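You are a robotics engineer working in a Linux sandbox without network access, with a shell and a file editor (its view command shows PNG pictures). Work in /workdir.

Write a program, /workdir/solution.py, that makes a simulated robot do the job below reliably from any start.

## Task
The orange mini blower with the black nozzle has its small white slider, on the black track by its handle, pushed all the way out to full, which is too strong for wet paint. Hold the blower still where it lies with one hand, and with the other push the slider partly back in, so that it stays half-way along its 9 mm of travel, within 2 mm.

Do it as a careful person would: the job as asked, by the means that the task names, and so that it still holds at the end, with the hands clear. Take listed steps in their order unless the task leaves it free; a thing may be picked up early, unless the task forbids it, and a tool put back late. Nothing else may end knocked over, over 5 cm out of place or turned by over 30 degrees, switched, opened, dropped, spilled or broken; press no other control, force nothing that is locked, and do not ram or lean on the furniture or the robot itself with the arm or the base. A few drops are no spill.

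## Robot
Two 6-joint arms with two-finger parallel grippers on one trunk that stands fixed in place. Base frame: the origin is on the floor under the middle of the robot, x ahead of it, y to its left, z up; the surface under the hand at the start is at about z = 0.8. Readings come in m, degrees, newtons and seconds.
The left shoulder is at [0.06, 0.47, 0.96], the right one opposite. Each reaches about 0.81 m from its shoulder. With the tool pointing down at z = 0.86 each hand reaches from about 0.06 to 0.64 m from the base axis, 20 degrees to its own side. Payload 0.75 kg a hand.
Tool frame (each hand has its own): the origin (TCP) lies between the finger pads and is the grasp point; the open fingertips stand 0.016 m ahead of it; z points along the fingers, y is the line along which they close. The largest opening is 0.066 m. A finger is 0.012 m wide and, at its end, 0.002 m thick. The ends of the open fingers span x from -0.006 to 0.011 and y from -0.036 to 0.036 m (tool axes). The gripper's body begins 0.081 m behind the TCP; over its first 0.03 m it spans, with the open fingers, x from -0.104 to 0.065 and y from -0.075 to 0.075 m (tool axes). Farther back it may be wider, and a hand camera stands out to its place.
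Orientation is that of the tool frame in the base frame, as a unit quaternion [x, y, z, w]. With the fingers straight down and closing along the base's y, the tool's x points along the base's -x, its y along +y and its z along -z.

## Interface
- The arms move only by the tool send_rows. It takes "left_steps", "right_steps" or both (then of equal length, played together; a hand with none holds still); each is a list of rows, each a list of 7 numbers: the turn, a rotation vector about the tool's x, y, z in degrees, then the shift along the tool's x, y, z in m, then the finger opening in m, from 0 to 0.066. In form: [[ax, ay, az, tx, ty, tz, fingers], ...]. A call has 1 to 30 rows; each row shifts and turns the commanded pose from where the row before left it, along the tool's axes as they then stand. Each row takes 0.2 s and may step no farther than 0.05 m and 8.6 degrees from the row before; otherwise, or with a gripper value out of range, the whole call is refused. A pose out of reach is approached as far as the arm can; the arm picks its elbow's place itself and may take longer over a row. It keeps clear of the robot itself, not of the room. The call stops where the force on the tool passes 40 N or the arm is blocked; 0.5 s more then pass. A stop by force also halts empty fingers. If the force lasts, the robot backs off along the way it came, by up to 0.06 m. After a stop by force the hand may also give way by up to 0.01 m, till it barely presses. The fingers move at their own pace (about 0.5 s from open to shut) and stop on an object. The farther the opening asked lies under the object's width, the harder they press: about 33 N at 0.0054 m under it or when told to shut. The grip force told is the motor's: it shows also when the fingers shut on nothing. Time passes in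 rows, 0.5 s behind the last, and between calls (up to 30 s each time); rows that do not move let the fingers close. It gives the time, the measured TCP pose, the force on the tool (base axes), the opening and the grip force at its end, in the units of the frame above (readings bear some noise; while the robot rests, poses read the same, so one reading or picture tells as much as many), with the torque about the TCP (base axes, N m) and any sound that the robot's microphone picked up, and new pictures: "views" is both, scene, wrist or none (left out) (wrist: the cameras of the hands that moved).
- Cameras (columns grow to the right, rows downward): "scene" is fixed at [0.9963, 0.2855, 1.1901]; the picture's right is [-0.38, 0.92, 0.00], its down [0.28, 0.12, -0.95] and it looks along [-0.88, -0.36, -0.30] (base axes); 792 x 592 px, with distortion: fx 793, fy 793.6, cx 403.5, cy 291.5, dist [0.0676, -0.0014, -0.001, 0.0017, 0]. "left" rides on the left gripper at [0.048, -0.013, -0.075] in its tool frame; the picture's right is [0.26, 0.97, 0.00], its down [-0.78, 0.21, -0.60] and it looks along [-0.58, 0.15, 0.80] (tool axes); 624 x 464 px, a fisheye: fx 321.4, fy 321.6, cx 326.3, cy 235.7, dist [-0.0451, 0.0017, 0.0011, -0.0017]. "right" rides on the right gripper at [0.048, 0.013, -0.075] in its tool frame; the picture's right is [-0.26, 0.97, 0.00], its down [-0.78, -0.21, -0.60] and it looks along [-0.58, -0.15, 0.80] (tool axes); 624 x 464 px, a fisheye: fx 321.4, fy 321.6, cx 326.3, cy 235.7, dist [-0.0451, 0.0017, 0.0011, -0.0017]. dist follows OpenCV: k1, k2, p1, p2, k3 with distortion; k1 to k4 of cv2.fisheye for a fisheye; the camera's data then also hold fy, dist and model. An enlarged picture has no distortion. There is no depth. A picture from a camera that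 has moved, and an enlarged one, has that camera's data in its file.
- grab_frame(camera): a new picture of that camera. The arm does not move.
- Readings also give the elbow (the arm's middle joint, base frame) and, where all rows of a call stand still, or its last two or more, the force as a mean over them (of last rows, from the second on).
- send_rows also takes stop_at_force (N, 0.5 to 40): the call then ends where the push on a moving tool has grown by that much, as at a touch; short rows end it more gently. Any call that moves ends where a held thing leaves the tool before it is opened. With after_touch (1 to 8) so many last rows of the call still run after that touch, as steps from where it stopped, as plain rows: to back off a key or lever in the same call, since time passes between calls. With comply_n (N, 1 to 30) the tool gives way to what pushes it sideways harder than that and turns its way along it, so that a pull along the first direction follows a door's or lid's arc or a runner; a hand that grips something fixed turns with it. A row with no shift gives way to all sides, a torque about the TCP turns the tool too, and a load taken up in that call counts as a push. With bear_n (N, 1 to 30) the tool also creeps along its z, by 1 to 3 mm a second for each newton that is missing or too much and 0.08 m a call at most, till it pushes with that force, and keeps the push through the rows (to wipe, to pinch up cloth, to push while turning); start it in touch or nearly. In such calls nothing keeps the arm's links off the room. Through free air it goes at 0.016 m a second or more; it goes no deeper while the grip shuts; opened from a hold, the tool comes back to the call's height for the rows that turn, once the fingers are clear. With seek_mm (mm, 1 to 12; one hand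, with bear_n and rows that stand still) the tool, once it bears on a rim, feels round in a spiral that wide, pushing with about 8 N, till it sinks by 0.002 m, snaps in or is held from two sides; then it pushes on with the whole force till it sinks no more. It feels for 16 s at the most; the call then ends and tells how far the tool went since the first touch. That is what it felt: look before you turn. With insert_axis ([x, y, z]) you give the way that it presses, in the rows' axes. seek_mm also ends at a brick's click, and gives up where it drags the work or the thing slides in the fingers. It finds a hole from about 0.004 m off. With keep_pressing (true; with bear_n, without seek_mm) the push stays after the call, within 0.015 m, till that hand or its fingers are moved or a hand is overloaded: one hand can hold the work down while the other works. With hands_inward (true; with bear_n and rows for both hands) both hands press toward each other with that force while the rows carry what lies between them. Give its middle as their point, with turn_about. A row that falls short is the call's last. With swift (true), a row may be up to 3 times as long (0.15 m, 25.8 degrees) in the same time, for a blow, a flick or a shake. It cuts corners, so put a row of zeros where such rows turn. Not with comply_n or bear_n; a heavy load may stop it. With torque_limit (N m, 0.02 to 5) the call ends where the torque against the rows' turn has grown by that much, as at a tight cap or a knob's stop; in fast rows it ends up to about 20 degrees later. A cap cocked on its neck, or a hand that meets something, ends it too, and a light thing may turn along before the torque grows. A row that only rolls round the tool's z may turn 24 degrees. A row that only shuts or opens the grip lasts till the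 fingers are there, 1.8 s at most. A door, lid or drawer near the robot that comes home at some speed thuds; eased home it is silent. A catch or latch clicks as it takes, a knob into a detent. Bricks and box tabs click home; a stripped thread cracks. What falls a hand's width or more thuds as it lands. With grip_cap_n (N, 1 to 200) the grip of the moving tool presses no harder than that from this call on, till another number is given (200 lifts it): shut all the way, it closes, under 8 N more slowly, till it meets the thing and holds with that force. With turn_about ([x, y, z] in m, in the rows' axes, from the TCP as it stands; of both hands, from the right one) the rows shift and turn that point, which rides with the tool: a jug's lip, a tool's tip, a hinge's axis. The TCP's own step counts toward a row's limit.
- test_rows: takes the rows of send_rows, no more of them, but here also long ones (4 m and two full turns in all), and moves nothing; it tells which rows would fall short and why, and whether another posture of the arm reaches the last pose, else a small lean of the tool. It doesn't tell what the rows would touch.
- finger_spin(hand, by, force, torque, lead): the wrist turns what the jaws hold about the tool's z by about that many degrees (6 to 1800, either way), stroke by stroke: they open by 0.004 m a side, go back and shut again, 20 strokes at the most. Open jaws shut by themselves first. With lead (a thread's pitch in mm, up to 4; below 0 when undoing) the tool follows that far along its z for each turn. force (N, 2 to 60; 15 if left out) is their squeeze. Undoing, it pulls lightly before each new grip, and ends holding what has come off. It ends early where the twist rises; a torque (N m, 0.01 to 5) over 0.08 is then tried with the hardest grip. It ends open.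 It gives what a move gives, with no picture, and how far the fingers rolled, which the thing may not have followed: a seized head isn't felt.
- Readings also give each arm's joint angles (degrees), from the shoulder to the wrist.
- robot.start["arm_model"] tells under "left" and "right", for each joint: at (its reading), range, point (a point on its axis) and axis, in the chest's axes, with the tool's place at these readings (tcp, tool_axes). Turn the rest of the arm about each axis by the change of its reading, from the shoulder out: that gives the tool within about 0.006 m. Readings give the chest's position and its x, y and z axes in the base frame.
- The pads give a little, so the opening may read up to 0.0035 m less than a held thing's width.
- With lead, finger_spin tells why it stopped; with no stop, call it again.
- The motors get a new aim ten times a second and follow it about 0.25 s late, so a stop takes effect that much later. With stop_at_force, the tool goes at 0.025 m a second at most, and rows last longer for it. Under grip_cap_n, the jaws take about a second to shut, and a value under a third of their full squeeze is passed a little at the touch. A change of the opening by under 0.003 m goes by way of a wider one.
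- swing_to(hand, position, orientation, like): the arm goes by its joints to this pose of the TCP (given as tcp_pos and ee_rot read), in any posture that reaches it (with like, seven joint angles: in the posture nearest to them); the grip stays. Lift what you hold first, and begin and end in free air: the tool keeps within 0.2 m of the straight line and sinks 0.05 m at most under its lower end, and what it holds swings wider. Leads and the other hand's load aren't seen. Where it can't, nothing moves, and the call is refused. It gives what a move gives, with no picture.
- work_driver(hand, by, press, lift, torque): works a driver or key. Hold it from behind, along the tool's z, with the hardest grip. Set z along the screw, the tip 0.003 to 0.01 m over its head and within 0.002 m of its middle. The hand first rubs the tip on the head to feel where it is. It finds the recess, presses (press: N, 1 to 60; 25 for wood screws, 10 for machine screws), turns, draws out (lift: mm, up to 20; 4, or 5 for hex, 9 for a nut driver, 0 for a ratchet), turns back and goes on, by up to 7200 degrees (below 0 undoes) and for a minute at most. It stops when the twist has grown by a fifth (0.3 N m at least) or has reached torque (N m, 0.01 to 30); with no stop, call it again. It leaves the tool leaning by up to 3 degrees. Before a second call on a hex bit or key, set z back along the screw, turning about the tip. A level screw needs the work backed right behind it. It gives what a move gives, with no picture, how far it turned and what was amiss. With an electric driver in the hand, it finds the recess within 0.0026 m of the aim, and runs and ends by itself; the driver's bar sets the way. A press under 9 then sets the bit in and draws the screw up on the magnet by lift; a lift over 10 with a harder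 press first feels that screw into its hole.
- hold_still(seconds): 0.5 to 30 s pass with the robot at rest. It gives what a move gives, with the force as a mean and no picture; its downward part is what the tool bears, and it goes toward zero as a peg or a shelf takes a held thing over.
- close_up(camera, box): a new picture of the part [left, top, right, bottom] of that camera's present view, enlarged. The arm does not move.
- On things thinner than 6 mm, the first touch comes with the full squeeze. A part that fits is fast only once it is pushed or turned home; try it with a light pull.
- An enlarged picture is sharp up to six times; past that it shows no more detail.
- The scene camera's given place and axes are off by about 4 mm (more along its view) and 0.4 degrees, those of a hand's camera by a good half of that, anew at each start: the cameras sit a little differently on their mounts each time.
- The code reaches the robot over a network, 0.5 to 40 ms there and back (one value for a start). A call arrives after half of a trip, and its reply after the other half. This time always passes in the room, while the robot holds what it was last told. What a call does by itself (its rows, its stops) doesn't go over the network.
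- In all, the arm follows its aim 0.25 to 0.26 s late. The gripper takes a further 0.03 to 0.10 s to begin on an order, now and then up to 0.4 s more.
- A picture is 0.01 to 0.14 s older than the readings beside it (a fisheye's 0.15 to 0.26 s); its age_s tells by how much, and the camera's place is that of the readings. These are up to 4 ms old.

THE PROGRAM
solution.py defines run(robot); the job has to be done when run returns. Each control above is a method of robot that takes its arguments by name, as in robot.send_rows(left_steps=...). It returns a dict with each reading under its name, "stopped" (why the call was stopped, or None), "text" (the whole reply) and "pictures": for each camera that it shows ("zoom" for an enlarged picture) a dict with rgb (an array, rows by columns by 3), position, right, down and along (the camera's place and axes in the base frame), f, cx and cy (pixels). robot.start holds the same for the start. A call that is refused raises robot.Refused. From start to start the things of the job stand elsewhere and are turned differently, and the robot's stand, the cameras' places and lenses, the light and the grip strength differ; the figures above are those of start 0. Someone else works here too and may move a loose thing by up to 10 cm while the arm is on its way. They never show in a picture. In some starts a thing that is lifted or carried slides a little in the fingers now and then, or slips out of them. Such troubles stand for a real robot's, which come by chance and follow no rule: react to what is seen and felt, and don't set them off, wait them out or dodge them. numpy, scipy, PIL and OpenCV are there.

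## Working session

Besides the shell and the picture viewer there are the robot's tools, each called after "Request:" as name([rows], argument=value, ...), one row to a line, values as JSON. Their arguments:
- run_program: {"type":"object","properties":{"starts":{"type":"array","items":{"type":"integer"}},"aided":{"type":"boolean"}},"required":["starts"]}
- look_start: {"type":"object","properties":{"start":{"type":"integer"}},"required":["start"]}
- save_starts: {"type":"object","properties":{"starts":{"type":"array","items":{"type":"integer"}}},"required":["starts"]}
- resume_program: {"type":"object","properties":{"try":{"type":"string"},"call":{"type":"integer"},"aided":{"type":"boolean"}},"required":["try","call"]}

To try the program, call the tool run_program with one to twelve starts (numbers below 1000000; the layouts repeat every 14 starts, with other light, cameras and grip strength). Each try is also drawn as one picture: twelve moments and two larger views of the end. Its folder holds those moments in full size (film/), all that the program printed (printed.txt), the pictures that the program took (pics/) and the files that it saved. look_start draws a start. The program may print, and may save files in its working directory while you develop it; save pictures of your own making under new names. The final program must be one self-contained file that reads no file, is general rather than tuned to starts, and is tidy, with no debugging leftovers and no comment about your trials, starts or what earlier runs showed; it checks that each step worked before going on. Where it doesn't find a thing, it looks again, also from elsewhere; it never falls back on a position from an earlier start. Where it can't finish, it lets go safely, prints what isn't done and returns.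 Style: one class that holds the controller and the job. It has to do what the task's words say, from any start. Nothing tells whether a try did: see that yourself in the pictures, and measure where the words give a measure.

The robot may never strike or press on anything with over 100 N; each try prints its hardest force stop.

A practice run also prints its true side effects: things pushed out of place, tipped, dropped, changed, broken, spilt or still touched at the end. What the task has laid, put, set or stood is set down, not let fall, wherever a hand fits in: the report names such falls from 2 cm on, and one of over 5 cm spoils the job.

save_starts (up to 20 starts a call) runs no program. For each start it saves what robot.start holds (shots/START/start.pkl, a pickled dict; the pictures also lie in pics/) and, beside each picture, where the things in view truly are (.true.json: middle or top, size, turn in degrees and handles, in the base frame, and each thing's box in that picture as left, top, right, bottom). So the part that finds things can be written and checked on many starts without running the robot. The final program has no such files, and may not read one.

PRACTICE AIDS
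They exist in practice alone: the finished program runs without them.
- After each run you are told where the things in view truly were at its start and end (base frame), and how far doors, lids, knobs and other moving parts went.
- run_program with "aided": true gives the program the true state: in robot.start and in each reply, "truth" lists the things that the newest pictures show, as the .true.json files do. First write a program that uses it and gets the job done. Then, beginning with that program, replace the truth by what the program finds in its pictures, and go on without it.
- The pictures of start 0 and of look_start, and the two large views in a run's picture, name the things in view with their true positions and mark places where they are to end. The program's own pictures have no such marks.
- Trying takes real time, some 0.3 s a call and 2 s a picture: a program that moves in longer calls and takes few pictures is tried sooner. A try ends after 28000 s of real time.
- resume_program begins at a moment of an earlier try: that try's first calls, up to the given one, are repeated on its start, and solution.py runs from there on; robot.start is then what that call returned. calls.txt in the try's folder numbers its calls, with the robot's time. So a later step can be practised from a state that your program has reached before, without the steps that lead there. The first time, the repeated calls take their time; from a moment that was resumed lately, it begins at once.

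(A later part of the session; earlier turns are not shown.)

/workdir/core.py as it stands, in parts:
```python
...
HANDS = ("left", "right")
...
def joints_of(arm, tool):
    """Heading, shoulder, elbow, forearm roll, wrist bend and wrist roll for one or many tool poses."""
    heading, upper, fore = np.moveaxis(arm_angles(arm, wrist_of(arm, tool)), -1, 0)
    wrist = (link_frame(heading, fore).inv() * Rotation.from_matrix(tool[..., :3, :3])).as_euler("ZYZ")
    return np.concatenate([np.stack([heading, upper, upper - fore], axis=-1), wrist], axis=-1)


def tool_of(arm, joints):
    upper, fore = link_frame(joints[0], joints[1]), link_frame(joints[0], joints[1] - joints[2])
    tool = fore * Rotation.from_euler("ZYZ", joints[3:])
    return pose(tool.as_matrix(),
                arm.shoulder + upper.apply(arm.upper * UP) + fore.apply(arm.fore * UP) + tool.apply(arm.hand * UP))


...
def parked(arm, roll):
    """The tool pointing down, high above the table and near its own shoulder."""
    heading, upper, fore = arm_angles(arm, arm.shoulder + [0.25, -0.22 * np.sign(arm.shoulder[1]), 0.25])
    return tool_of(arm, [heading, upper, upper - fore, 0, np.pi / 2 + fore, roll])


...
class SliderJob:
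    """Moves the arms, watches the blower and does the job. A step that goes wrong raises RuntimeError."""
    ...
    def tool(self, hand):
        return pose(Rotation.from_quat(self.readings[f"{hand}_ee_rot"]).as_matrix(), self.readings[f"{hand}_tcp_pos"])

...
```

```bash
cd /workdir && cat core.py
```

```text
"""Set the mini blower's slider to half-way.

One hand grips the blower by its nozzle where it lies. The other sets an open fingertip behind the slider and
pushes by closing that finger, which moves far more finely than the arm. Both are steered by their own cameras:
the outlines of the blower and of the fingers are fitted to each picture.

Lengths are in metres, poses are 4 x 4 matrices. The blower's frame has its origin under the middle of the drum,
x along the slider's way out (toward the handle) and z up.
"""
from collections import namedtuple
from itertools import product

import cv2
import numpy as np
from numpy.linalg import inv, norm
from scipy.spatial import ConvexHull
from scipy.spatial.transform import Rotation

MM = 0.001
UP = np.array([0.0, 0.0, 1.0])
HANDS = ("left", "right")
TABLE_Z = 0.8

TRAVEL = 9 * MM
GOAL = TRAVEL / 2
TOLERANCE = 2 * MM
SLIDER_SHUT = np.array([38.1, 27.9, 41.9]) * MM  # the slider's middle when it is all the way in
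SLIDER_HALF = np.array([6.1, 5.6, 4.0]) * MM
NOZZLE_Y, NOZZLE_Z = 18 * MM, 22.8 * MM

FULLY_OPEN = 0.066
TIP_Z = 0.016
STANDOFF = 4 * MM  # between the open fingertip and the slider before the push
GRIP_N = 14
LOOK_FROM = 0.1  # how far from its stance a hand first looks at the blower
SLACK = np.radians([[-0.1, -0.6, -0.8, 0, -0.25, 0],  # how far friction lets each joint trail its command
                    [0.1, 1.6, 0.5, 0, 0.25, 0]])

ORANGE, DARK, WHITE = range(3)
Part = namedtuple("Part", "colour points planes")  # a convex body
Fit = namedtuple("Fit", "pose share length")  # share and length of the outline that the picture confirms
Stance = namedtuple("Stance", "pose opening cost")  # a hand's pose in the blower's frame
Arm = namedtuple("Arm", "shoulder upper fore hand")


# ---------------------------------------------------------------- geometry

def pose(rotation=None, shift=(0, 0, 0)):
    matrix = np.eye(4)
    matrix[:3, 3] = shift
    if rotation is not None:
        matrix[:3, :3] = rotation
    return matrix


def turn(rotvec):
    return Rotation.from_rotvec(rotvec).as_matrix()


def turn_of(matrix):
    return Rotation.from_matrix(matrix[:3, :3]).as_rotvec()


def place(matrix, points):
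    return np.asarray(points) @ matrix[:3, :3].T + matrix[:3, 3]


def unit(vector):
    return vector / norm(vector)


def excess(value, free, scale):
    """A cost that is nothing up to `free` and 1 at `scale` beyond it."""
    return np.maximum(0, (value - free) / scale) ** 2


# ---------------------------------------------------------------- shapes

def convex(colour, points):
    hull = ConvexHull(points)
    return Part(colour, hull.points[hull.vertices], np.unique(hull.equations.round(7), axis=0))


def moved(part, matrix):
    return Part(part.colour, place(matrix, part.points), part.planes @ inv(matrix))


def ring(radius, height, count=48):
    angle = np.arange(count) * 2 * np.pi / count
    return np.c_[radius * np.cos(angle), radius * np.sin(angle), np.full(count, height)]


def rounded(corners, radius):
    ball = np.vstack([ring(np.cos(a), np.sin(a), 12) for a in np.radians(range(-90, 91, 30))])
    return (np.asarray(corners)[:, None] + radius * ball).reshape(-1, 3)


def rounded_box(middle, half, radius):
    return rounded(np.array(list(product((-1, 1), repeat=3))) * (np.array(half) - radius) + middle, radius)


def nozzle_radius(x):
    return np.interp(x, [-107.2 * MM, -40 * MM], [8.2 * MM, 15.3 * MM])


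def blower_body():
    """Drum, grille, nozzle, track and the pieces of the handle."""
    drum = [ring(r, z) for r, z in ((32.8, 0), (37, 2.9), (37, 41.7), (35.6, 43.9), (28, 46.6))]
    nozzle = [ring(nozzle_radius(x), x, 24)[:, [2, 0, 1]] + [0, NOZZLE_Y, NOZZLE_Z] for x in (-0.1072, -0.04, -0.02)]
    handle = [(x, y, 22.9) for x, y in ((22, 28.6), (55.3, 30.7), (64.6, 24.7), (72, 0), (72.6, -20.2),
                                        (61.7, -27.4), (42, -28.5), (22, -26.1))]
    return [convex(ORANGE, np.vstack(drum) * MM),
            convex(DARK, np.vstack([ring(26.7, 46.65), [0, 0, 46.6]]) * MM),
            convex(DARK, np.vstack(nozzle)),
            convex(DARK, rounded_box([44.1, 27.9, 31.7], [14.8, 7.8, 6], 2.8) * MM),
            *(convex(ORANGE, rounded(ends, 7.3) * MM) for ends in zip(handle, handle[1:]))]


BODY = blower_body()
SLIDER = convex(WHITE, rounded_box(SLIDER_SHUT, SLIDER_HALF, 1.6 * MM))


def slider_at(setting):
    return moved(SLIDER, pose(shift=[setting, 0, 0]))


def finger_section(z, side, opening, margin=0.0):
    """The corners of a finger's cross-section at the tool's z; the two on the gripping face come first."""
    tip, root = np.array([-1.8, 8.1, 0.1, 1.75]), np.array([-14.3, 15.4, 3.4, 17.1])
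    x0, x1, y0, y1 = (tip + (root - tip) * (TIP_Z - z) / 0.036) * MM + margin * np.array([-1, 1, -1, 1])
    return np.array([[x, side * (opening / 2 + y), z + margin] for y in (y0, y1) for x in (x0, x1)])


def fingers(opening, margin=0.0):
    return [convex(DARK, np.vstack([finger_section(z, side, opening, margin) for z in (TIP_Z, -0.05)]))
            for side in (1, -1)]


def finger_balls(opening):
    """Balls (x, y, z, radius) round both fingers, in the tool's frame."""
    one = np.array([[0, 1, 15, 2], [6.5, 1, 15, 2], [2, 3, 6, 7], [1, 7, -9, 12], [0, 12, -29, 19],
                    [-14, 13, -50, 19], [10, 13, -50, 19], [0, 13, -70, 22]]) * MM + [0, opening / 2, 0, 0]
    return np.vstack([one, one * [1, -1, 1, 1]])


HAND_BALLS = MM * np.array(
    [[x, y, -95, 20] for x in (-18, 18) for y in (-62, -31, 0, 31, 62)]
    + [[-85, -12, -116, 32], [-85, 12, -116, 32], [-48, 0, -128, 30], [48, 0, -86, 26],
       [0, 0, -130, 38], [0, 0, -165, 33], [0, 0, -200, 36]])


def placed_balls(matrix, balls):
    return np.c_[place(matrix, balls[:, :3]), balls[:, 3]]


def clearance(balls, others):
    apart = norm(balls[..., :, None, :3] - others[..., None, :, :3], axis=-1)
    return (apart - balls[..., :, None, 3] - others[..., None, :, 3]).min(axis=(-1, -2))


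def clearance_from(part, balls):
    return ((balls[:, :3] @ part.planes[:, :3].T + part.planes[:, 3]).max(1) - balls[:, 3]).min()


# ---------------------------------------------------------------- pictures

def camera_pose(picture):
    return pose(np.array([picture["right"], picture["down"], picture["along"]]).T, picture["position"])


def project(picture, points):
    """The pixels of points given in the camera's frame."""
    points, k = np.atleast_2d(points), picture.get("dist")
    if k is not None and picture.get("model") == "fisheye":
        radius = norm(points[:, :2], axis=1) + 1e-12
        angle = np.arctan2(radius, points[:, 2])
        flat = points[:, :2] * (angle * np.polyval([*k[3::-1], 1], angle ** 2) / radius)[:, None]
    else:
        flat = points[:, :2] / np.maximum(points[:, 2:], MM)
        if k is not None:
            r2 = (flat ** 2).sum(1, keepdims=True)
            skew = np.array([k[3], k[2]])
            radial = 1 + k[0] * np.minimum(r2, 1) + k[1] * np.minimum(r2, 1) ** 2
            flat = flat * (radial + 2 * (flat @ skew)[:, None]) + r2 * skew
    return flat * [picture["f"], picture.get("fy", picture["f"])] + [picture["cx"], picture["cy"]]


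def in_picture(picture, pixels):
    return ((pixels > 3) & (pixels < np.array(picture["rgb"].shape[1::-1]) - 4)).all(-1)


def sample(image, pixels):
    return cv2.remap(image, np.clip(pixels, -1, 9999).astype(np.float32), None, cv2.INTER_LINEAR,
                     borderMode=cv2.BORDER_REPLICATE)


def with_cues(picture):
    """Adds how orange, how dark and how white each pixel is."""
    r, g, b = cv2.GaussianBlur(np.asarray(picture["rgb"], np.float32), (0, 0), 0.8).transpose(2, 0, 1)
    return {**picture, "cues": np.dstack([2.5 * (r - g) / (r + g + 30), -0.9 * np.log(r + 30), np.log(b + 60)])}


def pixels_per_metre(picture, view):
    return picture["f"] / norm(view[:3, 3])


def ray_entry(part, eye, rays):
    """How far each unit ray runs before it enters the part."""
    middle = part.points.mean(0)
    near = norm(np.cross(rays, middle - eye), axis=1) < norm(part.points - middle, axis=1).max()
    slope = rays[near] @ part.planes[:, :3].T + 1e-12
    run = -(part.planes[:, :3] @ eye + part.planes[:, 3]) / slope
    enter, leave = np.where(slope < 0, run, 0).max(1), np.where(slope >= 0, run, np.inf).min(1)
    entry = np.full(len(rays), np.inf)
    entry[near] = np.where(enter < leave, enter, np.inf)
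    return entry


def outline(picture, view, parts, covers, spacing):
    """Visible points of the parts' outlines, with their outward normals in the picture and their colours.

    `view` takes the parts' frame to the camera's; `covers` are further parts that may hide them.
    """
    points, normals, owner = [], [], []
    for index, part in enumerate(parts):
        pixels = project(picture, place(view, part.points))
        first = cv2.convexHull(pixels.astype(np.float32), returnPoints=False)[:, 0]
        second = np.roll(first, -1)
        sides = pixels[second] - pixels[first]
        lengths = norm(sides, axis=1) + 1e-9
        starts = np.r_[0, np.cumsum(lengths)]
        stations = np.arange(0, starts[-1], max(spacing * pixels_per_metre(picture, view), starts[-1] / 500))
        side = np.searchsorted(starts, stations, side="right") - 1
        along = ((stations - starts[side]) / lengths[side])[:, None]
        points.append(part.points[first[side]] * (1 - along) + part.points[second[side]] * along)
        normals.append(sides[side, ::-1] * [1, -1] / lengths[side, None])
        owner.append(np.full(len(side), index))
    points, normals, owner = map(np.concatenate, (points, normals, owner))
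    eye = inv(view)[:3, 3]
    distance = norm(points - eye, axis=1)
    entries = np.array([ray_entry(part, eye, (points - eye) / distance[:, None]) for part in [*parts, *covers]])
    entries[owner, np.arange(len(owner))] = np.inf
    colours = np.array([part.colour for part in [*parts, *covers]])
    blends_in = np.isfinite(entries.min(0)) & (colours[entries.argmin(0)] == colours[owner])
    shown = (entries.min(0) > distance - 0.8 * MM) & ~blends_in
    shown &= in_picture(picture, project(picture, place(view, points)))
    return points[shown], normals[shown], colours[owner][shown]


def find_edges(picture, pixels, normals, colours, reach):
    """Where, along each normal, the part's colour ends (in pixels), and how clearly (0 to 1)."""
    offsets, rows = np.arange(-reach - 3.0, reach + 4), np.arange(len(pixels))
    profile = sample(picture["cues"], pixels[:, None] + offsets[:, None] * normals[:, None])[rows, :, colours]
    drop, offsets = (profile[:, :-4] + profile[:, 1:-3] - profile[:, 3:-1] - profile[:, 4:]) / 2, offsets[2:-2]
    best = (drop * (1 - 0.4 * np.abs(offsets) / reach))[:, 1:-1].argmax(1) + 1
    before, peak, after = (drop[rows, best + step] for step in (-1, 0, 1))
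    fraction = np.clip((before - after) / np.minimum(2 * (before - 2 * peak + after), -1e-6), -1, 1)
    return offsets[best] + fraction, np.clip((peak - 0.1) / 0.25, 0, 1)


def edge_rates(picture, view, points, normals):
    """How many pixels each outline point moves along its normal for a metre along each of the parts' axes."""
    pixels = project(picture, place(view, points))
    return np.stack([((project(picture, place(view, points + 1e-5 * axis)) - pixels) * normals).sum(1) / 1e-5
                     for axis in np.eye(3)], axis=1)


def best_shift(picture, view, edge, shifts):
    """Of these shifts of an outline, the one that lays it on the clearest edges."""
    points, normals, colours = edge
    width = max(1.5, 0.7 * MM * pixels_per_metre(picture, view))
    cue = cv2.GaussianBlur(picture["cues"][..., colours[0]], (0, 0), 0.4 * width)
    pixels = project(picture, place(view, (shifts[:, None] + points).reshape(-1, 3))).reshape(len(shifts), -1, 2)
    drop = sample(cue, pixels - width * normals) - sample(cue, pixels + width * normals)
    return shifts[np.clip(drop, 0, 0.4).mean(1).argmax()]


def refine_shift(picture, view, edge, shift, axes):
    """Improves a shift along the given axes; also tells which outline points the picture confirms."""
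    points, normals, colours = edge
    slack = max(1.0, 0.3 * MM * pixels_per_metre(picture, view))
    rates = edge_rates(picture, view, points + shift, normals) @ axes.T
    for _ in range(6):
        pixels = project(picture, place(view, points + shift))
        miss, clarity = find_edges(picture, pixels, normals, colours, int(4 * slack))
        weighted = rates.T * clarity / (1 + (miss / slack) ** 2)
        shift = shift + np.linalg.solve(weighted @ rates + np.eye(len(axes)) / MM ** 2, weighted @ miss) @ axes
    return shift, (clarity > 0.1) & (np.abs(miss) < 1.5 * slack)


def fit_fingers(picture, mount, opening):
    """Corrects `mount`, the tool's pose in its camera's frame, by the fingertips in the picture."""
    edge = outline(picture, mount, fingers(opening), [], 1.2 * MM)
    edge = [column[edge[0][:, 2] > -0.015] for column in edge]
    sides = [edge[0][:, 1] > 0, edge[0][:, 1] < 0]
    if min(side.sum() for side in sides) < 25:
        return Fit(mount, 0.0, 0.0)
    shift = best_shift(picture, mount, edge, np.mgrid[-9:9.1:0.9, -9:9.1:0.9, -10:10.1:1].reshape(3, -1).T * MM)
    shift, confirmed = refine_shift(picture, mount, edge, shift, np.eye(3))
    return Fit(mount @ pose(shift=shift), min(confirmed[side].mean() for side in sides), confirmed.sum() * 1.2 * MM)


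def fit_blower(picture, view, covers, reaches_mm, tilt_doubt):
    """Improves `view`, the blower's pose in the camera's frame, seeking its edges ever more narrowly."""
    guess, spacing = view, 1.5 * MM
    prior = np.diag(np.array([tilt_doubt, tilt_doubt, 0.15, 0.02, 0.02, 0.01]) ** -2.0)
    for reach_mm in reaches_mm:
        points, normals, colours = outline(picture, view, BODY, covers, spacing)
        if len(points) < 40:
            return Fit(guess, 0.0, 0.0)
        scale = pixels_per_metre(picture, view)
        reach = max(3, int(reach_mm * MM * scale))
        miss, clarity = find_edges(picture, project(picture, place(view, points)), normals, colours, reach)
        rates = edge_rates(picture, view, points, normals)
        rates = np.c_[np.cross(points, rates), rates]
        so_far = inv(guess) @ view
        pull, step = prior @ np.r_[turn_of(so_far), so_far[:3, 3]], np.zeros(6)
        for slack in reach / np.array([2, 3, 5, 5]):
            weighted = rates.T * clarity / (1 + ((miss - rates @ step) / slack) ** 2) / (3 * slack) ** 2
            step = np.linalg.solve(weighted @ rates + prior, weighted @ miss - pull)
        view = view @ pose(turn(step[:3]), step[3:])
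    confirmed = (clarity > 0.1) & (np.abs(miss - rates @ step) < max(1.2, 0.6 * MM * scale))
    return Fit(view, confirmed.mean(), confirmed.sum() * spacing)


def convincing(fit):
    return fit.share > 0.6 and fit.length > 0.2


def read_slider(picture, view, covers, guess):
    """How far out the slider stands, or None if the picture doesn't show it."""
    along = np.eye(3)[:1]
< truncated lines 333-521 >
...f way_in(arm, blower, stance):
    """Balls round the arm (blower's frame) on its way from the parking place to its first look."""
    look = blower @ backed_off(stance.pose, LOOK_FROM)
    path = swing_path(arm, parked(arm, joints_of(arm, look)[5]), look, 8)
    return placed_balls(inv(blower), np.vstack([arm_balls(arm, tool, stance.opening) for tool in path[2:]]))


def best_pair(holder, pusher):
    """The cheapest stances that leave room between the arms, as (cost, hold, push).

    `holder` and `pusher` each give an arm, the blower's pose as that arm has it, and the stances to choose from.
    """
    push_costs, pushes, push_balls = rank_stances(*pusher)
    best, ways = (np.inf, None, None), {}
    for hold_cost, hold, balls in zip(*rank_stances(*holder)):
        count = np.searchsorted(push_costs, best[0] - hold_cost)
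        if count == 0:
            break
        room = clearance(push_balls[:count], balls)
        costs = np.where(room > 0.012, hold_cost + push_costs[:count] + excess(-room, -0.04, 0.011), np.inf)
        for i in np.argsort(costs):
            if costs[i] >= best[0]:
                break
            if i not in ways:
                ways[i] = way_in(*pusher[:2], pushes[i])
            passing = clearance(ways[i], balls)
            cost = costs[i] + excess(-passing, -0.06, 0.015)
            if passing > 0.03 and cost < best[0]:
                best = (cost, hold, pushes[i])
    return best


def like(stance, stances):
    return [other for other in stances if norm(turn_of(inv(stance.pose) @ other.pose)) < np.radians(22)]


# ---------------------------------------------------------------- the job

class SliderJob:
    """Moves the arms, watches the blower and does the job. A step that goes wrong raises RuntimeError."""

    def __init__(self, robot):
        self.robot = robot
        self.readings = robot.start
        self.arms = {hand: self.measure_arm(hand) for hand in HANDS}
        self.aim = {hand: self.tool(hand) for hand in HANDS}  # where each hand is meant to be
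        self.command = dict(self.aim)  # the aim with the allowance for friction
        self.allowance = {hand: np.zeros(6) for hand in HANDS}
        self.opening = dict.fromkeys(HANDS, FULLY_OPEN)
        self.lenses = robot.start["pictures"]
        self.mounts = {hand: Fit(inv(camera_pose(self.lenses[hand])) @ self.tool(hand), 0.0, 0.0) for hand in HANDS}
        self.blower = None  # in the base frame
        self.bias = {hand: np.eye(4) for hand in HANDS}  # from the base frame to the one that an arm's readings imply
        self.setting = TRAVEL
        self.holds, self.pushes = hold_stances(), push_stances()
        self.holder, self.pusher = HANDS
        self.stance = {}
        self.at_blower = {}  # for each hand that is near it, its last known pose in the blower's frame

    # ------------------------------------------------------------ moving

    def measure_arm(self, hand):
        model = self.robot.start["arm_model"][hand]
        chest = pose(np.transpose(self.readings["chest axes"]), self.readings["chest position"])
        points = place(chest, [*(model["point"][joint] for joint in (1, 3, 5)), model["tcp"]])
        return Arm(points[0], *norm(np.diff(points, axis=0), axis=1))

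    def tool(self, hand):
        return pose(Rotation.from_quat(self.readings[f"{hand}_ee_rot"]).as_matrix(), self.readings[f"{hand}_tcp_pos"])

    def rows_to(self, hand, aim):
        """Rows to the next aim. A joint that turns back is hurried through its slack."""
        arm = self.arms[hand]
        joints = joints_of(arm, aim)
        self.allowance[hand] = np.clip(self.allowance[hand] + 3 * (joints - joints_of(arm, self.aim[hand])), *SLACK)
        step = inv(self.command[hand]) @ tool_of(arm, joints + self.allowance[hand])
        self.aim[hand], self.command[hand] = tool_of(arm, joints), self.command[hand] @ step
        count = int(max(norm(step[:3, 3]) / 0.045, np.degrees(norm(turn_of(step))) / 8)) + 1
        swing, shift = turn_of(step) / count, step[:3, 3] / count
        return [np.r_[np.degrees(swing), turn(-i * swing) @ shift, self.opening[hand]].tolist() for i in range(count)]

    def follow(self, hand, path, rest=2):
        rows = [row for aim in path for row in self.rows_to(hand, aim)]
        rows += [[0.0] * 6 + [float(self.opening[hand])]] * rest
        for first in range(0, len(rows), 30):
            self.readings = self.robot.send_rows(**{f"{hand}_steps": rows[first:first + 30]})
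            if self.readings["stopped"]:
                self.aim[hand] = self.command[hand] = self.tool(hand)
                self.allowance[hand] = np.zeros(6)
                raise RuntimeError(f"the {hand} hand was stopped ({self.readings['stopped']})")

    def swing(self, hand, target):
        arm, start = self.arms[hand], self.aim[hand]
        turning = np.abs(joints_of(arm, target) - joints_of(arm, start)).max()
        count = int(max(norm(target[:3, 3] - start[:3, 3]) / 0.025, np.degrees(turning) / 7)) + 1
        self.follow(hand, swing_path(arm, start, target, count))

    def glide(self, hand, step, pace=8 * MM):
        """Moves straight by `step`, given in the tool's frame."""
        count = int(max(norm(step[:3, 3]) / pace, np.degrees(norm(turn_of(step))) / 3)) + 1
        parts = np.linspace(0, 1, count + 1)[1:]
        self.follow(hand, [self.aim[hand] @ pose(turn(part * turn_of(step)), part * step[:3, 3]) for part in parts])

    def set_fingers(self, hand, opening, rest=2):
        self.opening[hand] = float(np.clip(opening, 0, FULLY_OPEN))
        self.follow(hand, [], rest)

    def park(self, hand, roll=None):
        arm = self.arms[hand]
        self.swing(hand, parked(arm, joints_of(arm, self.aim[hand])[5] if roll is None else roll))

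    def back_away(self, hand):
        """Lets go and draws the hand back the way it came."""
        self.set_fingers(hand, self.stance[hand].opening, rest=4)
        now = self.at_blower[hand]
        gone = norm(now[:3, 3] - self.stance[hand].pose[:3, 3])
        self.at_blower[hand] = backed_off(now, max(LOOK_FROM - gone, 0))
        self.glide(hand, inv(now) @ self.at_blower[hand])

    def clear_hands(self):
        for hand in (self.pusher, self.holder):
            if hand in self.at_blower:
                self.back_away(hand)
                self.park(hand)
                del self.at_blower[hand]

    # ------------------------------------------------------------ looking

    def frame(self, camera):
        return with_cues(self.robot.grab_frame(camera=camera)["pictures"][camera])

    def close_up(self, camera, points):
        """An enlarged picture round points given in the camera's frame."""
        size = np.array(self.lenses[camera]["rgb"].shape[1::-1])
        pixels = project(self.lenses[camera], points)
        first = np.clip(pixels.min(0) - 15, 0, size - 80)
        last = np.clip(pixels.max(0) + 15, first + 80, size)
        box = [int(edge) for edge in (*first, *last)]
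        return with_cues(self.robot.close_up(camera=camera, box=box)["pictures"]["zoom"])

    def find_in_scene(self):
        picture = self.frame("scene")
        rough = search_blower(picture, camera_pose(picture))
        if rough.pose is None:
            return None
        picture = self.close_up("scene", place(rough.pose, np.vstack([part.points for part in BODY])))
        fit = fit_blower(picture, rough.pose, [slider_at(self.setting)], (4, 3, 2, 1.5, 1), 0.06)
        return camera_pose(picture) @ fit.pose if convincing(fit) else None

    def find_by_hand(self, hand):
        """The blower's pose as that arm has it, from a search of its camera's whole picture."""
        picture, opening = self.frame(hand), self.readings[f"{hand}_opening"]
        covers = [moved(finger, self.mounts[hand].pose) for finger in fingers(opening, 2 * MM)]
        camera = self.tool(hand) @ inv(self.mounts[hand].pose)
        fit = search_blower(picture, inv(self.bias[hand]) @ camera, covers)
        return camera @ fit.pose if convincing(fit) else None

    def find_blower(self):
        self.blower = self.find_in_scene()
        if self.blower is None:
            raise RuntimeError("the blower was not found")

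    def calibrate(self, hand):
        """Finds how the hand's camera sits to its open fingertips."""
        mount, opening = self.mounts[hand].pose, self.readings[f"{hand}_opening"]
        ends = np.vstack([finger_section(z, side, opening, 3 * MM) for z in (TIP_Z, -0.005) for side in (1, -1)])
        fit = fit_fingers(self.close_up(hand, place(mount, ends)), mount, opening)
        if fit.share > max(self.mounts[hand].share, 0.6):
            self.mounts[hand] = fit

    def look(self, hand, reaches_mm=(6, 4, 3, 2, 1.5, 1)):
        """The hand's pose in the blower's frame and the slider's setting (None where it doesn't show)."""
        mount = self.mounts[hand].pose
        self.at_blower[hand] = expected = inv(self.bias[hand] @ self.blower) @ self.tool(hand)
        wanted = [BODY[0], BODY[2]] if hand == self.holder else [BODY[1], *BODY[3:]]
        picture = self.close_up(hand, place(mount @ inv(expected), np.vstack([part.points for part in wanted])))
        fit = fit_blower(picture, mount @ inv(expected), [slider_at(self.setting), *self.covers()], reaches_mm, 0.05)
        if not convincing(fit):
            raise RuntimeError(f"the blower isn't where the {hand} hand last saw it")
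        self.at_blower[hand] = inv(fit.pose) @ mount
        self.bias[hand] = self.tool(hand) @ inv(self.blower @ self.at_blower[hand])
        setting = read_slider(picture, fit.pose, self.covers(), self.setting) if hand == self.pusher else None
        if setting is not None:
            self.setting = setting
        return self.at_blower[hand], setting

    def covers(self):
        return [moved(finger, tool) for hand, tool in self.at_blower.items()
                for finger in fingers(self.readings[f"{hand}_opening"], MM)]

    # ------------------------------------------------------------ the steps

    def options(self, hand, stances):
        return self.arms[hand], self.bias[hand] @ self.blower, stances

    def plan(self, roles, holds, pushes):
        """Chooses which hand holds and which pushes, and how each stands."""
        plans = [(*best_pair(self.options(holder, holds), self.options(pusher, pushes)), holder, pusher)
                 for holder, pusher in roles]
        _, hold, push, holder, pusher = min(plans, key=lambda plan: plan[0])
        if hold is None:
            raise RuntimeError("the two hands can't both reach the blower")
        self.holder, self.pusher, self.stance = holder, pusher, {holder: hold, pusher: push}

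    def arrive(self, hand):
        """Brings a hand to where it sees the blower, and learns how far that arm's readings are off."""
        self.opening[hand] = FULLY_OPEN
        look = backed_off(self.stance[hand].pose, LOOK_FROM)
        target = self.bias[hand] @ self.blower @ look
        self.park(hand, joints_of(self.arms[hand], target)[5])
        self.calibrate(hand)
        self.at_blower[hand] = look
        self.swing(hand, target)
        if self.mounts[hand].share < 0.9:
            self.calibrate(hand)
        seen = self.find_by_hand(hand)
        if seen is None:
            raise RuntimeError(f"the {hand} hand doesn't see the blower")
        change = inv(self.blower) @ seen
        if norm(change[:3, 3]) > 0.035 or norm(turn_of(change)) > np.radians(14):
            raise RuntimeError("the blower has been moved")
        self.bias[hand] = seen @ inv(self.blower)
        self.look(hand)

    def close_in(self, hand, miss_of, limits):
        """Comes down to the stance in stages, then corrects till `miss_of(pose)` lies within the limits."""
        now = self.at_blower[hand]
        for distance in (0.05, 0.022, 0.008):
            self.glide(hand, inv(now) @ backed_off(self.stance[hand].pose, distance))
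            now, _ = self.look(hand)
        for _ in range(14):
            miss, correction = miss_of(now)
            if (np.abs(miss) < limits).all():
                return
            self.glide(hand, pose(shift=0.8 * correction @ now[:3, :3]), pace=3 * MM)
            now, _ = self.look(hand)
        raise RuntimeError(f"the {hand} hand didn't settle at its place")

    def nozzle_miss(self, now):
        correction = self.stance[self.holder].pose[:3, 3] - now[:3, 3]
        return correction @ now[:3, :3], correction

    def slider_miss(self, now):
        """How far the open fingertip is off, along its way and (as it would meet the slider) sideways and in height."""
        tip, way = fingertip(now, FULLY_OPEN)
        correction = push_start(way, self.setting) - tip
        return np.r_[correction[0], (correction - way * correction[0] / way[0])[1:]], correction

    def take_hold(self):
        hand = self.holder
        self.arrive(hand)
        self.plan([(hand, self.pusher)], like(self.stance[hand], self.holds), self.pushes)
        self.opening[hand] = self.stance[hand].opening
        self.close_in(hand, self.nozzle_miss, np.array([3, 1.3, 2]) * MM)
        self.opening[hand] = 0.0
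        self.readings = self.robot.send_rows(**{f"{hand}_steps": [[0.0] * 7] * 8}, grip_cap_n=GRIP_N)
        self.look(hand)
        self.check_hold()

    def check_hold(self):
        width = 2 * nozzle_radius(self.at_blower[self.holder][0, 3])
        if abs(self.readings[f"{self.holder}_opening"] - width) > 7 * MM:
            raise RuntimeError("the nozzle isn't between the fingers")

    def push_slider(self):
        hand = self.pusher
        held = [self.stance[self.holder]._replace(pose=self.at_blower[self.holder])]
        self.arrive(hand)
        self.plan([(self.holder, hand)], held, like(self.stance[hand], self.pushes))
        self.close_in(hand, self.slider_miss, np.array([2.5, 2, 1.3]) * MM)
        now = self.at_blower[hand]
        for _ in range(12):
            if self.setting < GOAL + 0.5 * MM:
                return
            self.check_hold()
            tip, way = fingertip(now, self.readings[f"{hand}_opening"])
            gap = max(0, tip[0] - SLIDER_SHUT[0] - SLIDER_HALF[0] - self.setting)
            advance = gap + min(self.setting - GOAL, 1.6 * MM)
            self.set_fingers(hand, self.opening[hand] + 2 * advance / way[0])
            now, setting = self.look(hand)
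            if setting is None:
                raise RuntimeError("the slider is hidden")
        raise RuntimeError("the slider didn't follow the finger")

    def run(self):
        for hand in HANDS:
            self.park(hand)
        try:
            self.find_blower()
            self.plan([HANDS, HANDS[::-1]], self.holds, self.pushes)
            self.take_hold()
            self.push_slider()
        except RuntimeError as trouble:
            print(trouble)
        self.clear_hands()
        print(f"The slider stands at {self.setting / MM:.1f} mm.")


def run(robot):
    SliderJob(robot).run()
```

```bash
cd /workdir && sed -n 328,525p core.py; cat dev.py
```

```text
def read_slider(picture, view, covers, guess):
    """How far out the slider stands, or None if the picture doesn't show it."""
    along = np.eye(3)[:1]
    for _ in range(2):
        edge = outline(picture, view, [slider_at(guess)], [*BODY, *covers], 0.5 * MM)
        if len(edge[0]) < 25:
            return None
        shift = best_shift(picture, view, edge, (np.arange(-MM, TRAVEL + MM, 0.2 * MM) - guess)[:, None] * along)
        shift, confirmed = refine_shift(picture, view, edge, shift, along)
        guess += shift[0]
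    telling = np.abs(edge_rates(picture, view, *edge[:2])[:, 0])
    return guess if np.average(confirmed, weights=telling) > 0.4 else None


def search_blower(picture, camera, covers=()):
    """Seeks the blower anywhere on the table and turned any way; `covers` are in the camera's frame."""
    cell, half, slack, level = 2.5 * MM, 72, 22, TABLE_Z + 0.025
    ground = np.stack(np.meshgrid(np.arange(-0.1, 1.0, cell), np.arange(-0.9, 0.9, cell), [level]), -1)[:, :, 0]
    pixels = project(picture, place(inv(camera), ground.reshape(-1, 3))).reshape(*ground.shape[:2], 2)
    r, g, b = sample(cv2.blur(np.asarray(picture["rgb"], np.float32), (3, 3)), pixels).transpose(2, 0, 1)
    seen = in_picture(picture, pixels)
    orange = seen & (r - g > 0.3 * (r + g + 30)) & (g - b > 0.04 * r)
    _, _, stats, middles = cv2.connectedComponentsWithStats(cv2.dilate(orange.astype(np.uint8), np.ones((3, 3))))
    best = Fit(None, 0.0, 0.0)
    for blob in 1 + np.argsort(-stats[1:, cv2.CC_STAT_AREA])[:4]:
        column, row = middles[blob].astype(int)
        area = np.s_[row - half - slack:row + half + slack + 1, column - half - slack:column + half + slack + 1]
        if stats[blob, cv2.CC_STAT_AREA] < 150 or orange[area].shape != (2 * (half + slack) + 1,) * 2:
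            continue
        light = np.percentile(r[area][orange[area]], 70)
        kinds = np.select([~seen[area], orange[area], r[area] < 0.4 * light, b[area] > 0.8 * r[area]], [4, 0, 1, 2], 3)
        votes = np.float32([[1, -1, -1], [-0.3, 0.5, 0], [-0.5, -0.3, 3], [-0.7, -0.5, -1], [0, 0, 0]])[kinds]
        guesses = []
        for yaw in np.radians(range(0, 360, 10)):
            blower = pose(turn(yaw * UP), [*ground[row, column, :2], TABLE_Z])
            match = cv2.matchTemplate(votes, shadow(blower, camera[:3, 3], level, cell, half), cv2.TM_CCORR)
            _, score, _, spot = cv2.minMaxLoc(match)
            blower[:2, 3] += (np.array(spot) - slack) * cell
            guesses.append((score, inv(camera) @ blower))
        for _, view in sorted(guesses, key=lambda guess: -guess[0])[:4]:
            hiding = [slider_at(TRAVEL), *(moved(part, inv(view)) for part in covers)]
            fit = fit_blower(picture, view, hiding, (8, 8, 6, 6, 4, 4, 3, 2, 1.5), 0.06)
            best = max(best, fit, key=lambda one: (convincing(one), one.share))
            if convincing(best) and best.share > 0.75:
                return best
    return best


def shadow(blower, eye, level, cell, half):
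    """The blower's colours as cast from the eye on a level plane, in a square of cells round its origin."""
    image = np.zeros((2 * half + 1, 2 * half + 1, 3), np.float32)
    drum, grille, *rest = (moved(part, blower) for part in [*BODY, slider_at(TRAVEL)])
    for part in [*sorted([drum, *rest], key=lambda one: -norm(one.points.mean(0) - eye)), grille]:
        cast = eye + (part.points - eye) * (level - eye[2]) / np.minimum(part.points[:, 2:] - eye[2], -MM)
        cells = np.round((cast[:, :2] - blower[:2, 3]) / cell + half).astype(np.int32)
        cv2.fillConvexPoly(image, cv2.convexHull(cells), np.eye(3)[part.colour].tolist())
    return image


# ---------------------------------------------------------------- arms

def wrist_of(arm, tool):
    return tool[..., :3, 3] - arm.hand * tool[..., :3, 2]


def arm_angles(arm, wrist):
    """The arm's heading and the slopes of upper arm and forearm that bring the wrist there."""
    x, y, z = np.moveaxis(wrist - arm.shoulder, -1, 0)
    span = np.sqrt(x * x + y * y + z * z)
    upper, fore = (np.arccos(np.clip((a * a + span * span - b * b) / (2 * a * span), -1, 1))
                   for a, b in ((arm.upper, arm.fore), (arm.fore, arm.upper)))
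    return np.stack([np.arctan2(y, x), np.arcsin(z / span) + upper, np.arcsin(z / span) - fore], axis=-1)


def link_frame(heading, slope):
    return Rotation.from_euler("ZY", np.stack([heading, np.pi / 2 - slope], axis=-1))


def joints_of(arm, tool):
    """Heading, shoulder, elbow, forearm roll, wrist bend and wrist roll for one or many tool poses."""
    heading, upper, fore = np.moveaxis(arm_angles(arm, wrist_of(arm, tool)), -1, 0)
    wrist = (link_frame(heading, fore).inv() * Rotation.from_matrix(tool[..., :3, :3])).as_euler("ZYZ")
    return np.concatenate([np.stack([heading, upper, upper - fore], axis=-1), wrist], axis=-1)


def tool_of(arm, joints):
    upper, fore = link_frame(joints[0], joints[1]), link_frame(joints[0], joints[1] - joints[2])
    tool = fore * Rotation.from_euler("ZYZ", joints[3:])
    return pose(tool.as_matrix(),
                arm.shoulder + upper.apply(arm.upper * UP) + fore.apply(arm.fore * UP) + tool.apply(arm.hand * UP))


def arm_balls(arm, tool, opening):
    """Balls round fingers, hand and forearm, in the base frame."""
    wrist = wrist_of(arm, tool)
    heading, _, slope = arm_angles(arm, wrist)
    along = np.array([np.cos(heading) * np.cos(slope), np.sin(heading) * np.cos(slope), np.sin(slope)])
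    forearm = [[*(wrist - back * along), 0.036] for back in (0.045, 0.09, 0.135, 0.18)]
    return np.vstack([placed_balls(tool, np.vstack([finger_balls(opening), HAND_BALLS])), forearm])


def parked(arm, roll):
    """The tool pointing down, high above the table and near its own shoulder."""
    heading, upper, fore = arm_angles(arm, arm.shoulder + [0.25, -0.22 * np.sign(arm.shoulder[1]), 0.25])
    return tool_of(arm, [heading, upper, upper - fore, 0, np.pi / 2 + fore, roll])


def swing_path(arm, start, end, count):
    """Tool poses with the wrist on a straight line and its joints turning evenly."""
    wrists = np.linspace(wrist_of(arm, start), wrist_of(arm, end), count + 1)[1:]
    turns = np.linspace(joints_of(arm, start)[3:], joints_of(arm, end)[3:], count + 1)[1:]
    return [tool_of(arm, joints) for joints in np.c_[arm_angles(arm, wrists), turns]]


# ---------------------------------------------------------------- stances

def backed_off(tool, distance):
    """The pose on the way to or from a stance: back along the fingers and somewhat upward."""
    return pose(tool[:3, :3], tool[:3, 3] + distance * unit(0.3 * UP - tool[:3, 2]))


def fingertip(tool, opening):
    """The pushing fingertip (its foremost x, middle y and lowest z in the blower's frame) and the way it closes."""
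    side = np.sign(tool[0, 1])
    edges = [np.linspace(*finger_section(z, side, opening)[:2], 21) for z in (TIP_Z, TIP_Z - 6 * MM)]
    face = place(tool, np.linspace(*edges, 13).reshape(-1, 3))
    low = face[face[:, 2] < face[:, 2].min() + 3 * MM]
    return np.array([low[:, 0].min(), low[:, 1].mean(), low[:, 2].min()]), -side * tool[:3, 1]


def push_start(way, setting):
    """Where the open fingertip has to be to meet the slider's back low down and in the middle."""
    contact = SLIDER_SHUT + [SLIDER_HALF[0] + setting - MM, 0, -MM]
    return contact + way * (STANDOFF + MM) / way[0]


def push_stances():
    whole = convex(ORANGE, np.vstack([part.points for part in BODY]))
    stances = []
    for skew, rise, lean, side in product(range(-20, 51, 10), range(0, 41, 8), range(-56, 57, 8), (1, -1)):
        way, down = Rotation.from_euler("ZYX", [-skew, rise, lean], degrees=True).apply([[-1, 0, 0], [0, 0, -1]])
        tool = pose(np.column_stack([np.cross(-side * way, down), -side * way, down]))
        tool[:3, 3] = push_start(way, TRAVEL) - fingertip(tool, FULLY_OPEN)[0]
        stroke = 2 * (STANDOFF + GOAL) / -way[0]
        swept = np.vstack([finger_balls(FULLY_OPEN), finger_balls(FULLY_OPEN - stroke)])
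        room = clearance_from(BODY[0], placed_balls(tool, swept))
        if room > 4 * MM and clearance_from(whole, placed_balls(tool, HAND_BALLS)) > 0.015:
            cost = (skew / 30) ** 2 + excess(rise, 10, 12) + (lean / 45) ** 2 + excess(-room, -9 * MM, 4 * MM)
            stances.append(Stance(tool, FULLY_OPEN, cost))
    return stances


def hold_stances():
    whole = convex(ORANGE, np.vstack([part.points for part in BODY]))
    stances = []
    for x, roll, lean, side in product((-0.055, -0.068, -0.081), range(-56, 57, 8), range(-40, 57, 8), (1, -1)):
        across, down = Rotation.from_euler("XY", [roll, -lean], degrees=True).apply([[0, side, 0], [0, 0, -1]])
        tool = pose(np.column_stack([np.cross(across, down), across, down]))
        depth = np.interp(abs(roll), [0, 56], [9 * MM, 5 * MM])
        tool[:3, 3] = [x, NOZZLE_Y, NOZZLE_Z] - place(tool, [3 * MM, 0, TIP_Z - depth])
        for play in np.arange(13, 4, -1) * MM:
            opening = 2 * (nozzle_radius(x + 8 * MM) + play)
            if min(place(tool, finger_section(TIP_Z, s, opening))[:, 2].min() for s in (1, -1)) > 4.5 * MM:
                break
        room = clearance_from(BODY[0], placed_balls(tool, finger_balls(opening)))
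        if room > 6 * MM and clearance_from(whole, placed_balls(tool, HAND_BALLS)) > 0.015:
            cost = (roll / 35) ** 2 + (lean / 45) ** 2 + excess(-play, -9 * MM, 4 * MM) + excess(-x, 0.055, 0.03)
            stances.append(Stance(tool, opening, cost + excess(-room, -12 * MM, 6 * MM)))
    return stances


def rank_stances(arm, blower, stances):
    """The stances that the arm reaches, the easiest first, and the balls round the arm in each (blower's frame)."""
    tools = blower @ np.array([stance.pose for stance in stances])
    spare = arm.upper + arm.fore - norm(wrist_of(arm, tools) - arm.shoulder, axis=1)
    twist, bend, roll = np.abs(np.degrees(joints_of(arm, tools)[:, 3:])).T
    strain = (excess(-spare, -0.05, 0.018) + excess(-bend, -35, 12) + excess(bend, 105, 8) + excess(roll, 145, 12)
              + excess(twist, 60, 30))
    ranked = []
    for i in np.flatnonzero((spare > 0.008) & (bend > 14) & (bend < 120) & (roll < 165) & (twist < 120)):
        body = placed_balls(stances[i].pose, HAND_BALLS)
        height = body[:, 2] - body[:, 3]
        beyond = body[:, :3] @ blower[0, :3] + body[:, 3] > 0
        if height.min() > 0.022:
            low = excess(-height, -0.095, np.where(beyond, 0.012, 0.04)).max()
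            ranked.append((stances[i].cost + strain[i] + low, stances[i]))
    ranked = sorted(ranked, key=lambda entry: entry[0])[:400]
    balls = [placed_balls(inv(blower), arm_balls(arm, blower @ stance.pose, stance.opening)) for _, stance in ranked]
    return np.array([cost for cost, _ in ranked]), [stance for _, stance in ranked], np.float32(balls)


def way_in(arm, blower, stance):
    """Balls round the arm (blower's frame) on its way from the parking place to its first look."""
    look = blower @ backed_off(stance.pose, LOOK_FROM)
    path = swing_path(arm, parked(arm, joints_of(arm, look)[5]), look, 8)
    return placed_balls(inv(blower), np.vstack([arm_balls(arm, tool, stance.opening) for tool in path[2:]]))


# ---- development logging
import pickle,time
_L=[];_F=[]
def _log(*a): _L.append(' '.join(str(x) for x in a))
_fb=fit_blower
def fit_blower(picture,view,covers,reaches,td):
    f=_fb(picture,view,covers,reaches,td)
    if 'dist' not in picture: _F.append(({k:v for k,v in picture.items() if k!='cues'},view,covers,f))
    return f
_r=lambda v:np.round(np.array(v)*1000,1)
class Dev(SliderJob):
    def look(s,hand,*a,**k):
        exp=inv(s.bias[hand]@s.blower)@s.tool(hand)
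        try: out=super().look(hand,*a,**k)
        except RuntimeError: _log('LOOKFAIL',len(_F)-1,_F[-1][3][1:]);raise
        now=s.at_blower[hand];m=(s.nozzle_miss if hand==s.holder else s.slider_miss)(now)[0];f=_F[-1][3]
        _log(f"{s.readings['time_s']:5.1f} #{len(_F)-1} {hand[0]} miss",_r(m),f'ang {np.degrees(norm(turn_of(inv(now)@s.stance[hand].pose))):.1f} jump {norm(exp[:3,3]-now[:3,3])*1000:.1f} q {f.share:.2f} {f.length:.2f} s {s.setting*1000:.2f} g',_r([s.opening[hand],s.readings[hand+'_opening']]),s.readings[hand+'_finger_force'])
        return out
    def plan(s,*a):
        super().plan(*a);h=s.stance[s.holder];w=fingertip(s.stance[s.pusher].pose,.066)[1]
        _log(f'plan hold {s.holder} x{h.pose[0,3]*1000:.0f} roll{np.degrees(np.arcsin(abs(h.pose[2,1]))):.0f} g{h.opening*1000:.0f} skew{np.degrees(np.arctan2(w[1],-w[0])):.0f} rise{np.degrees(np.arcsin(w[2])):.0f} tilts',[round(np.degrees(np.arccos(-s.stance[k].pose[2,2]))) for k in(s.holder,s.pusher)])
    def calibrate(s,hand):
        m=s.mounts[hand].pose;super().calibrate(hand);_log('cal',hand,round(s.mounts[hand].share,2),_r((inv(m)@s.mounts[hand].pose)[:3,3]))
def run(robot):
    try: Dev(robot).run()
    finally:
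        open('log.txt','w').write('\n'.join(_L)+'\n')
        pickle.dump([(p,v,[tuple(c) for c in cs],tuple(f)) for p,v,cs,f in _F],open('fits.pkl','wb'))
```

View /workdir/runs/004_start1/pics/014_right.png

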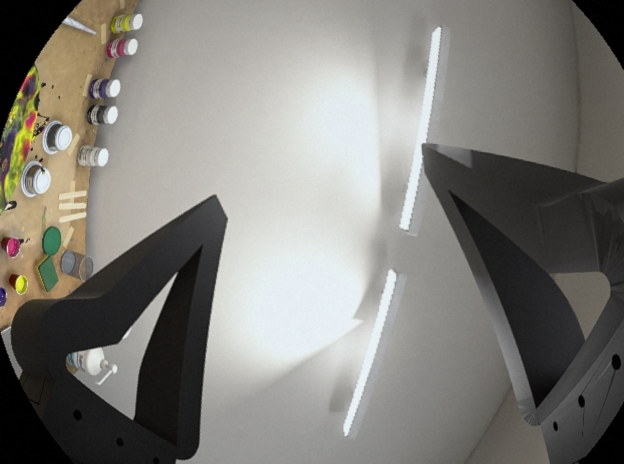

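View /workdir/runs/004_start1/film.png

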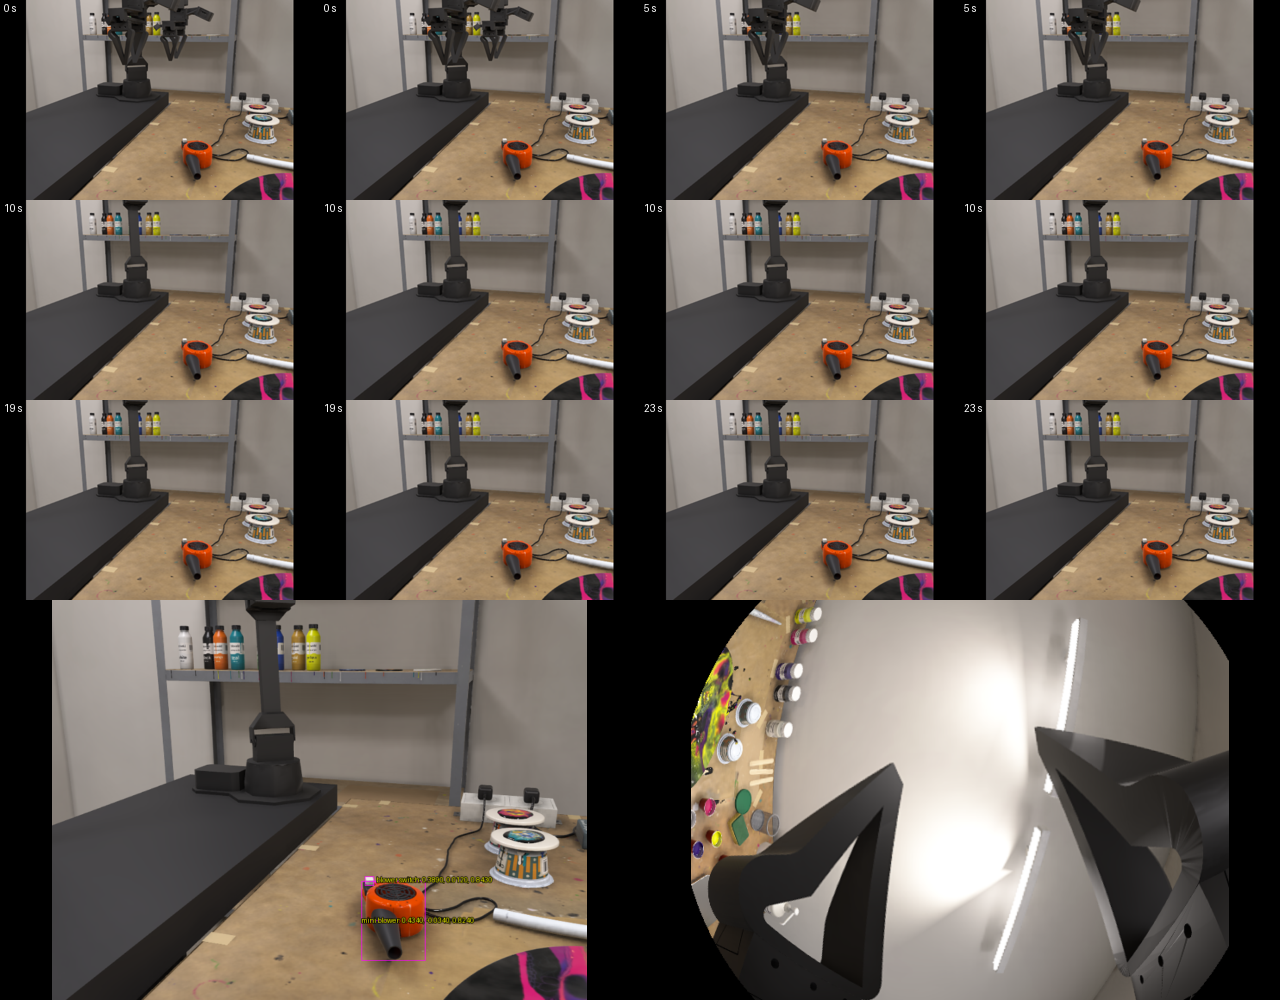

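```bash
cd /workdir && cat runs/004_start1/pics/014_right.json; echo; cat runs/004_start1/pics/009_zoom.json; echo; cat runs/004_start1/printed.txt; cat > t3.py <<'E'
import pickle,numpy as np
from core import *
np.set_printoptions(precision=3,suppress=True)
class R: pass
r=R(); r.start=pickle.load(open('shots/1/start.pkl','rb'))
j=SliderJob(r)
print(r.start['arm_model']['right'])
for h in HANDS:
    a=j.arms[h];print(a)
    print(j.tool(h)); q=joints_of(a,j.tool(h)); print(np.degrees(q), r.start[h+'_joint angles']); print(tool_of(a,q)); print(parked(a,q[5]))
E
python3 t3.py
```

```text
{"position": [0.2287, -0.328, 1.5466], "right": [-0.0222, 0.1373, 0.9903], "down": [-0.1377, -0.9815, 0.133], "along": [0.9902, -0.1334, 0.0408], "f": 321.4, "cx": 326.3, "cy": 235.7, "fy": 321.6, "dist": [-0.0451, 0.0017, 0.0011, -0.0017], "model": "fisheye", "age_s": 0.175}
{"position": [0.1519, -0.335, 1.5867], "right": [-0.2923, -0.0177, 0.9562], "down": [0.0539, -0.9986, -0.002], "along": [0.9548, 0.0509, 0.2928], "f": 474.1, "cx": 310.1, "cy": 370.1, "age_s": 0.178}
the right hand doesn't see the blower
The slider stands at 9.0 mm.
{'at': [60.45, 16.95, 0.0, 63.66, 0.06, 100.24, 60.35], 'range': [[-175.0, 175.0], [-104.0, 70.0], [0.0, 0.0], [2.0, 178.0], [-175.0, 175.0], [-105.0, 126.0], [-175.0, 175.0]], 'point': [[0.06, -0.47, -0.0481], [0.06, -0.47, 0.0], [0.06, -0.47, 0.0], [0.1312, -0.3444, 0.2696], [0.2286, -0.1727, 0.3022], [0.2772, -0.0869, 0.3185], [0.2764, -0.0882, 0.2138]], 'axis': [[0.0, 0.0, 1.0], [-0.8699, 0.4932, 0.0], [0.0, 0.0, 0.0], [-0.8699, 0.4932, 0.0], [0.4866, 0.8583, 0.163], [-0.87, 0.4931, 0.001], [-0.0082, -0.0125, -0.9999]], 'slides': [False, False, False, False, False, False, False], 'tcp': [0.2757, -0.0894, 0.1188], 'tool_axes': [[-1.0, -0.001, 0.0074],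 [-0.0011, 0.9999, -0.0125], [-0.0074, -0.0125, -0.9999]]}
Arm(shoulder=array([0.06, 0.47, 0.96]), upper=np.float64(0.3058300353717011), fore=np.float64(0.300018238749962), hand=np.float64(0.1997172501319693))
[[-1.     0.002 -0.008  0.321]
 [ 0.002  1.     0.01   0.151]
 [ 0.008  0.01  -1.     1.064]
 [ 0.     0.     0.     1.   ]]
[-50.787  67.754  63.714   0.008  94.773 -50.672] [50.8, 11.0, 0.0, 75.0, 0.0, 94.8, 50.7]
[[-1.     0.002 -0.008  0.321]
 [ 0.002  1.     0.01   0.151]
 [ 0.008  0.01  -1.     1.064]
 [ 0.     0.     0.     1.   ]]
[[-0.987 -0.162  0.     0.31 ]
 [-0.162  0.987 -0.     0.25 ]
 [-0.    -0.    -1.     1.01 ]
 [ 0.     0.     0.     1.   ]]
Arm(shoulder=array([ 0.06, -0.47,  0.96]), upper=np.float64(0.30582504938901267), fore=np.float64(0.30002243833568515), hand=np.float64(0.1997212807898547))
[[-1.    -0.    -0.008  0.276]
 [ 0.     1.    -0.012 -0.089]
 [ 0.008 -0.012 -1.     1.079]
 [ 0.     0.     0.     1.   ]]
[ 60.408  61.863  52.479   0.06  100.208  60.419] [60.4, 17.0, 0.0, 63.7, 0.1, 100.2, 60.4]
[[-1.    -0.    -0.008  0.276]
 [ 0.     1.    -0.012 -0.089]
 [ 0.008 -0.012 -1.     1.079]
 [ 0.     0.     0.     1.   ]]
[[-0.945  0.327  0.     0.31 ]
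 [ 0.327  0.945  0.    -0.25 ]
 [-0.     0.    -1.     1.01 ]
 [ 0.     0.     0.     1.   ]]
```

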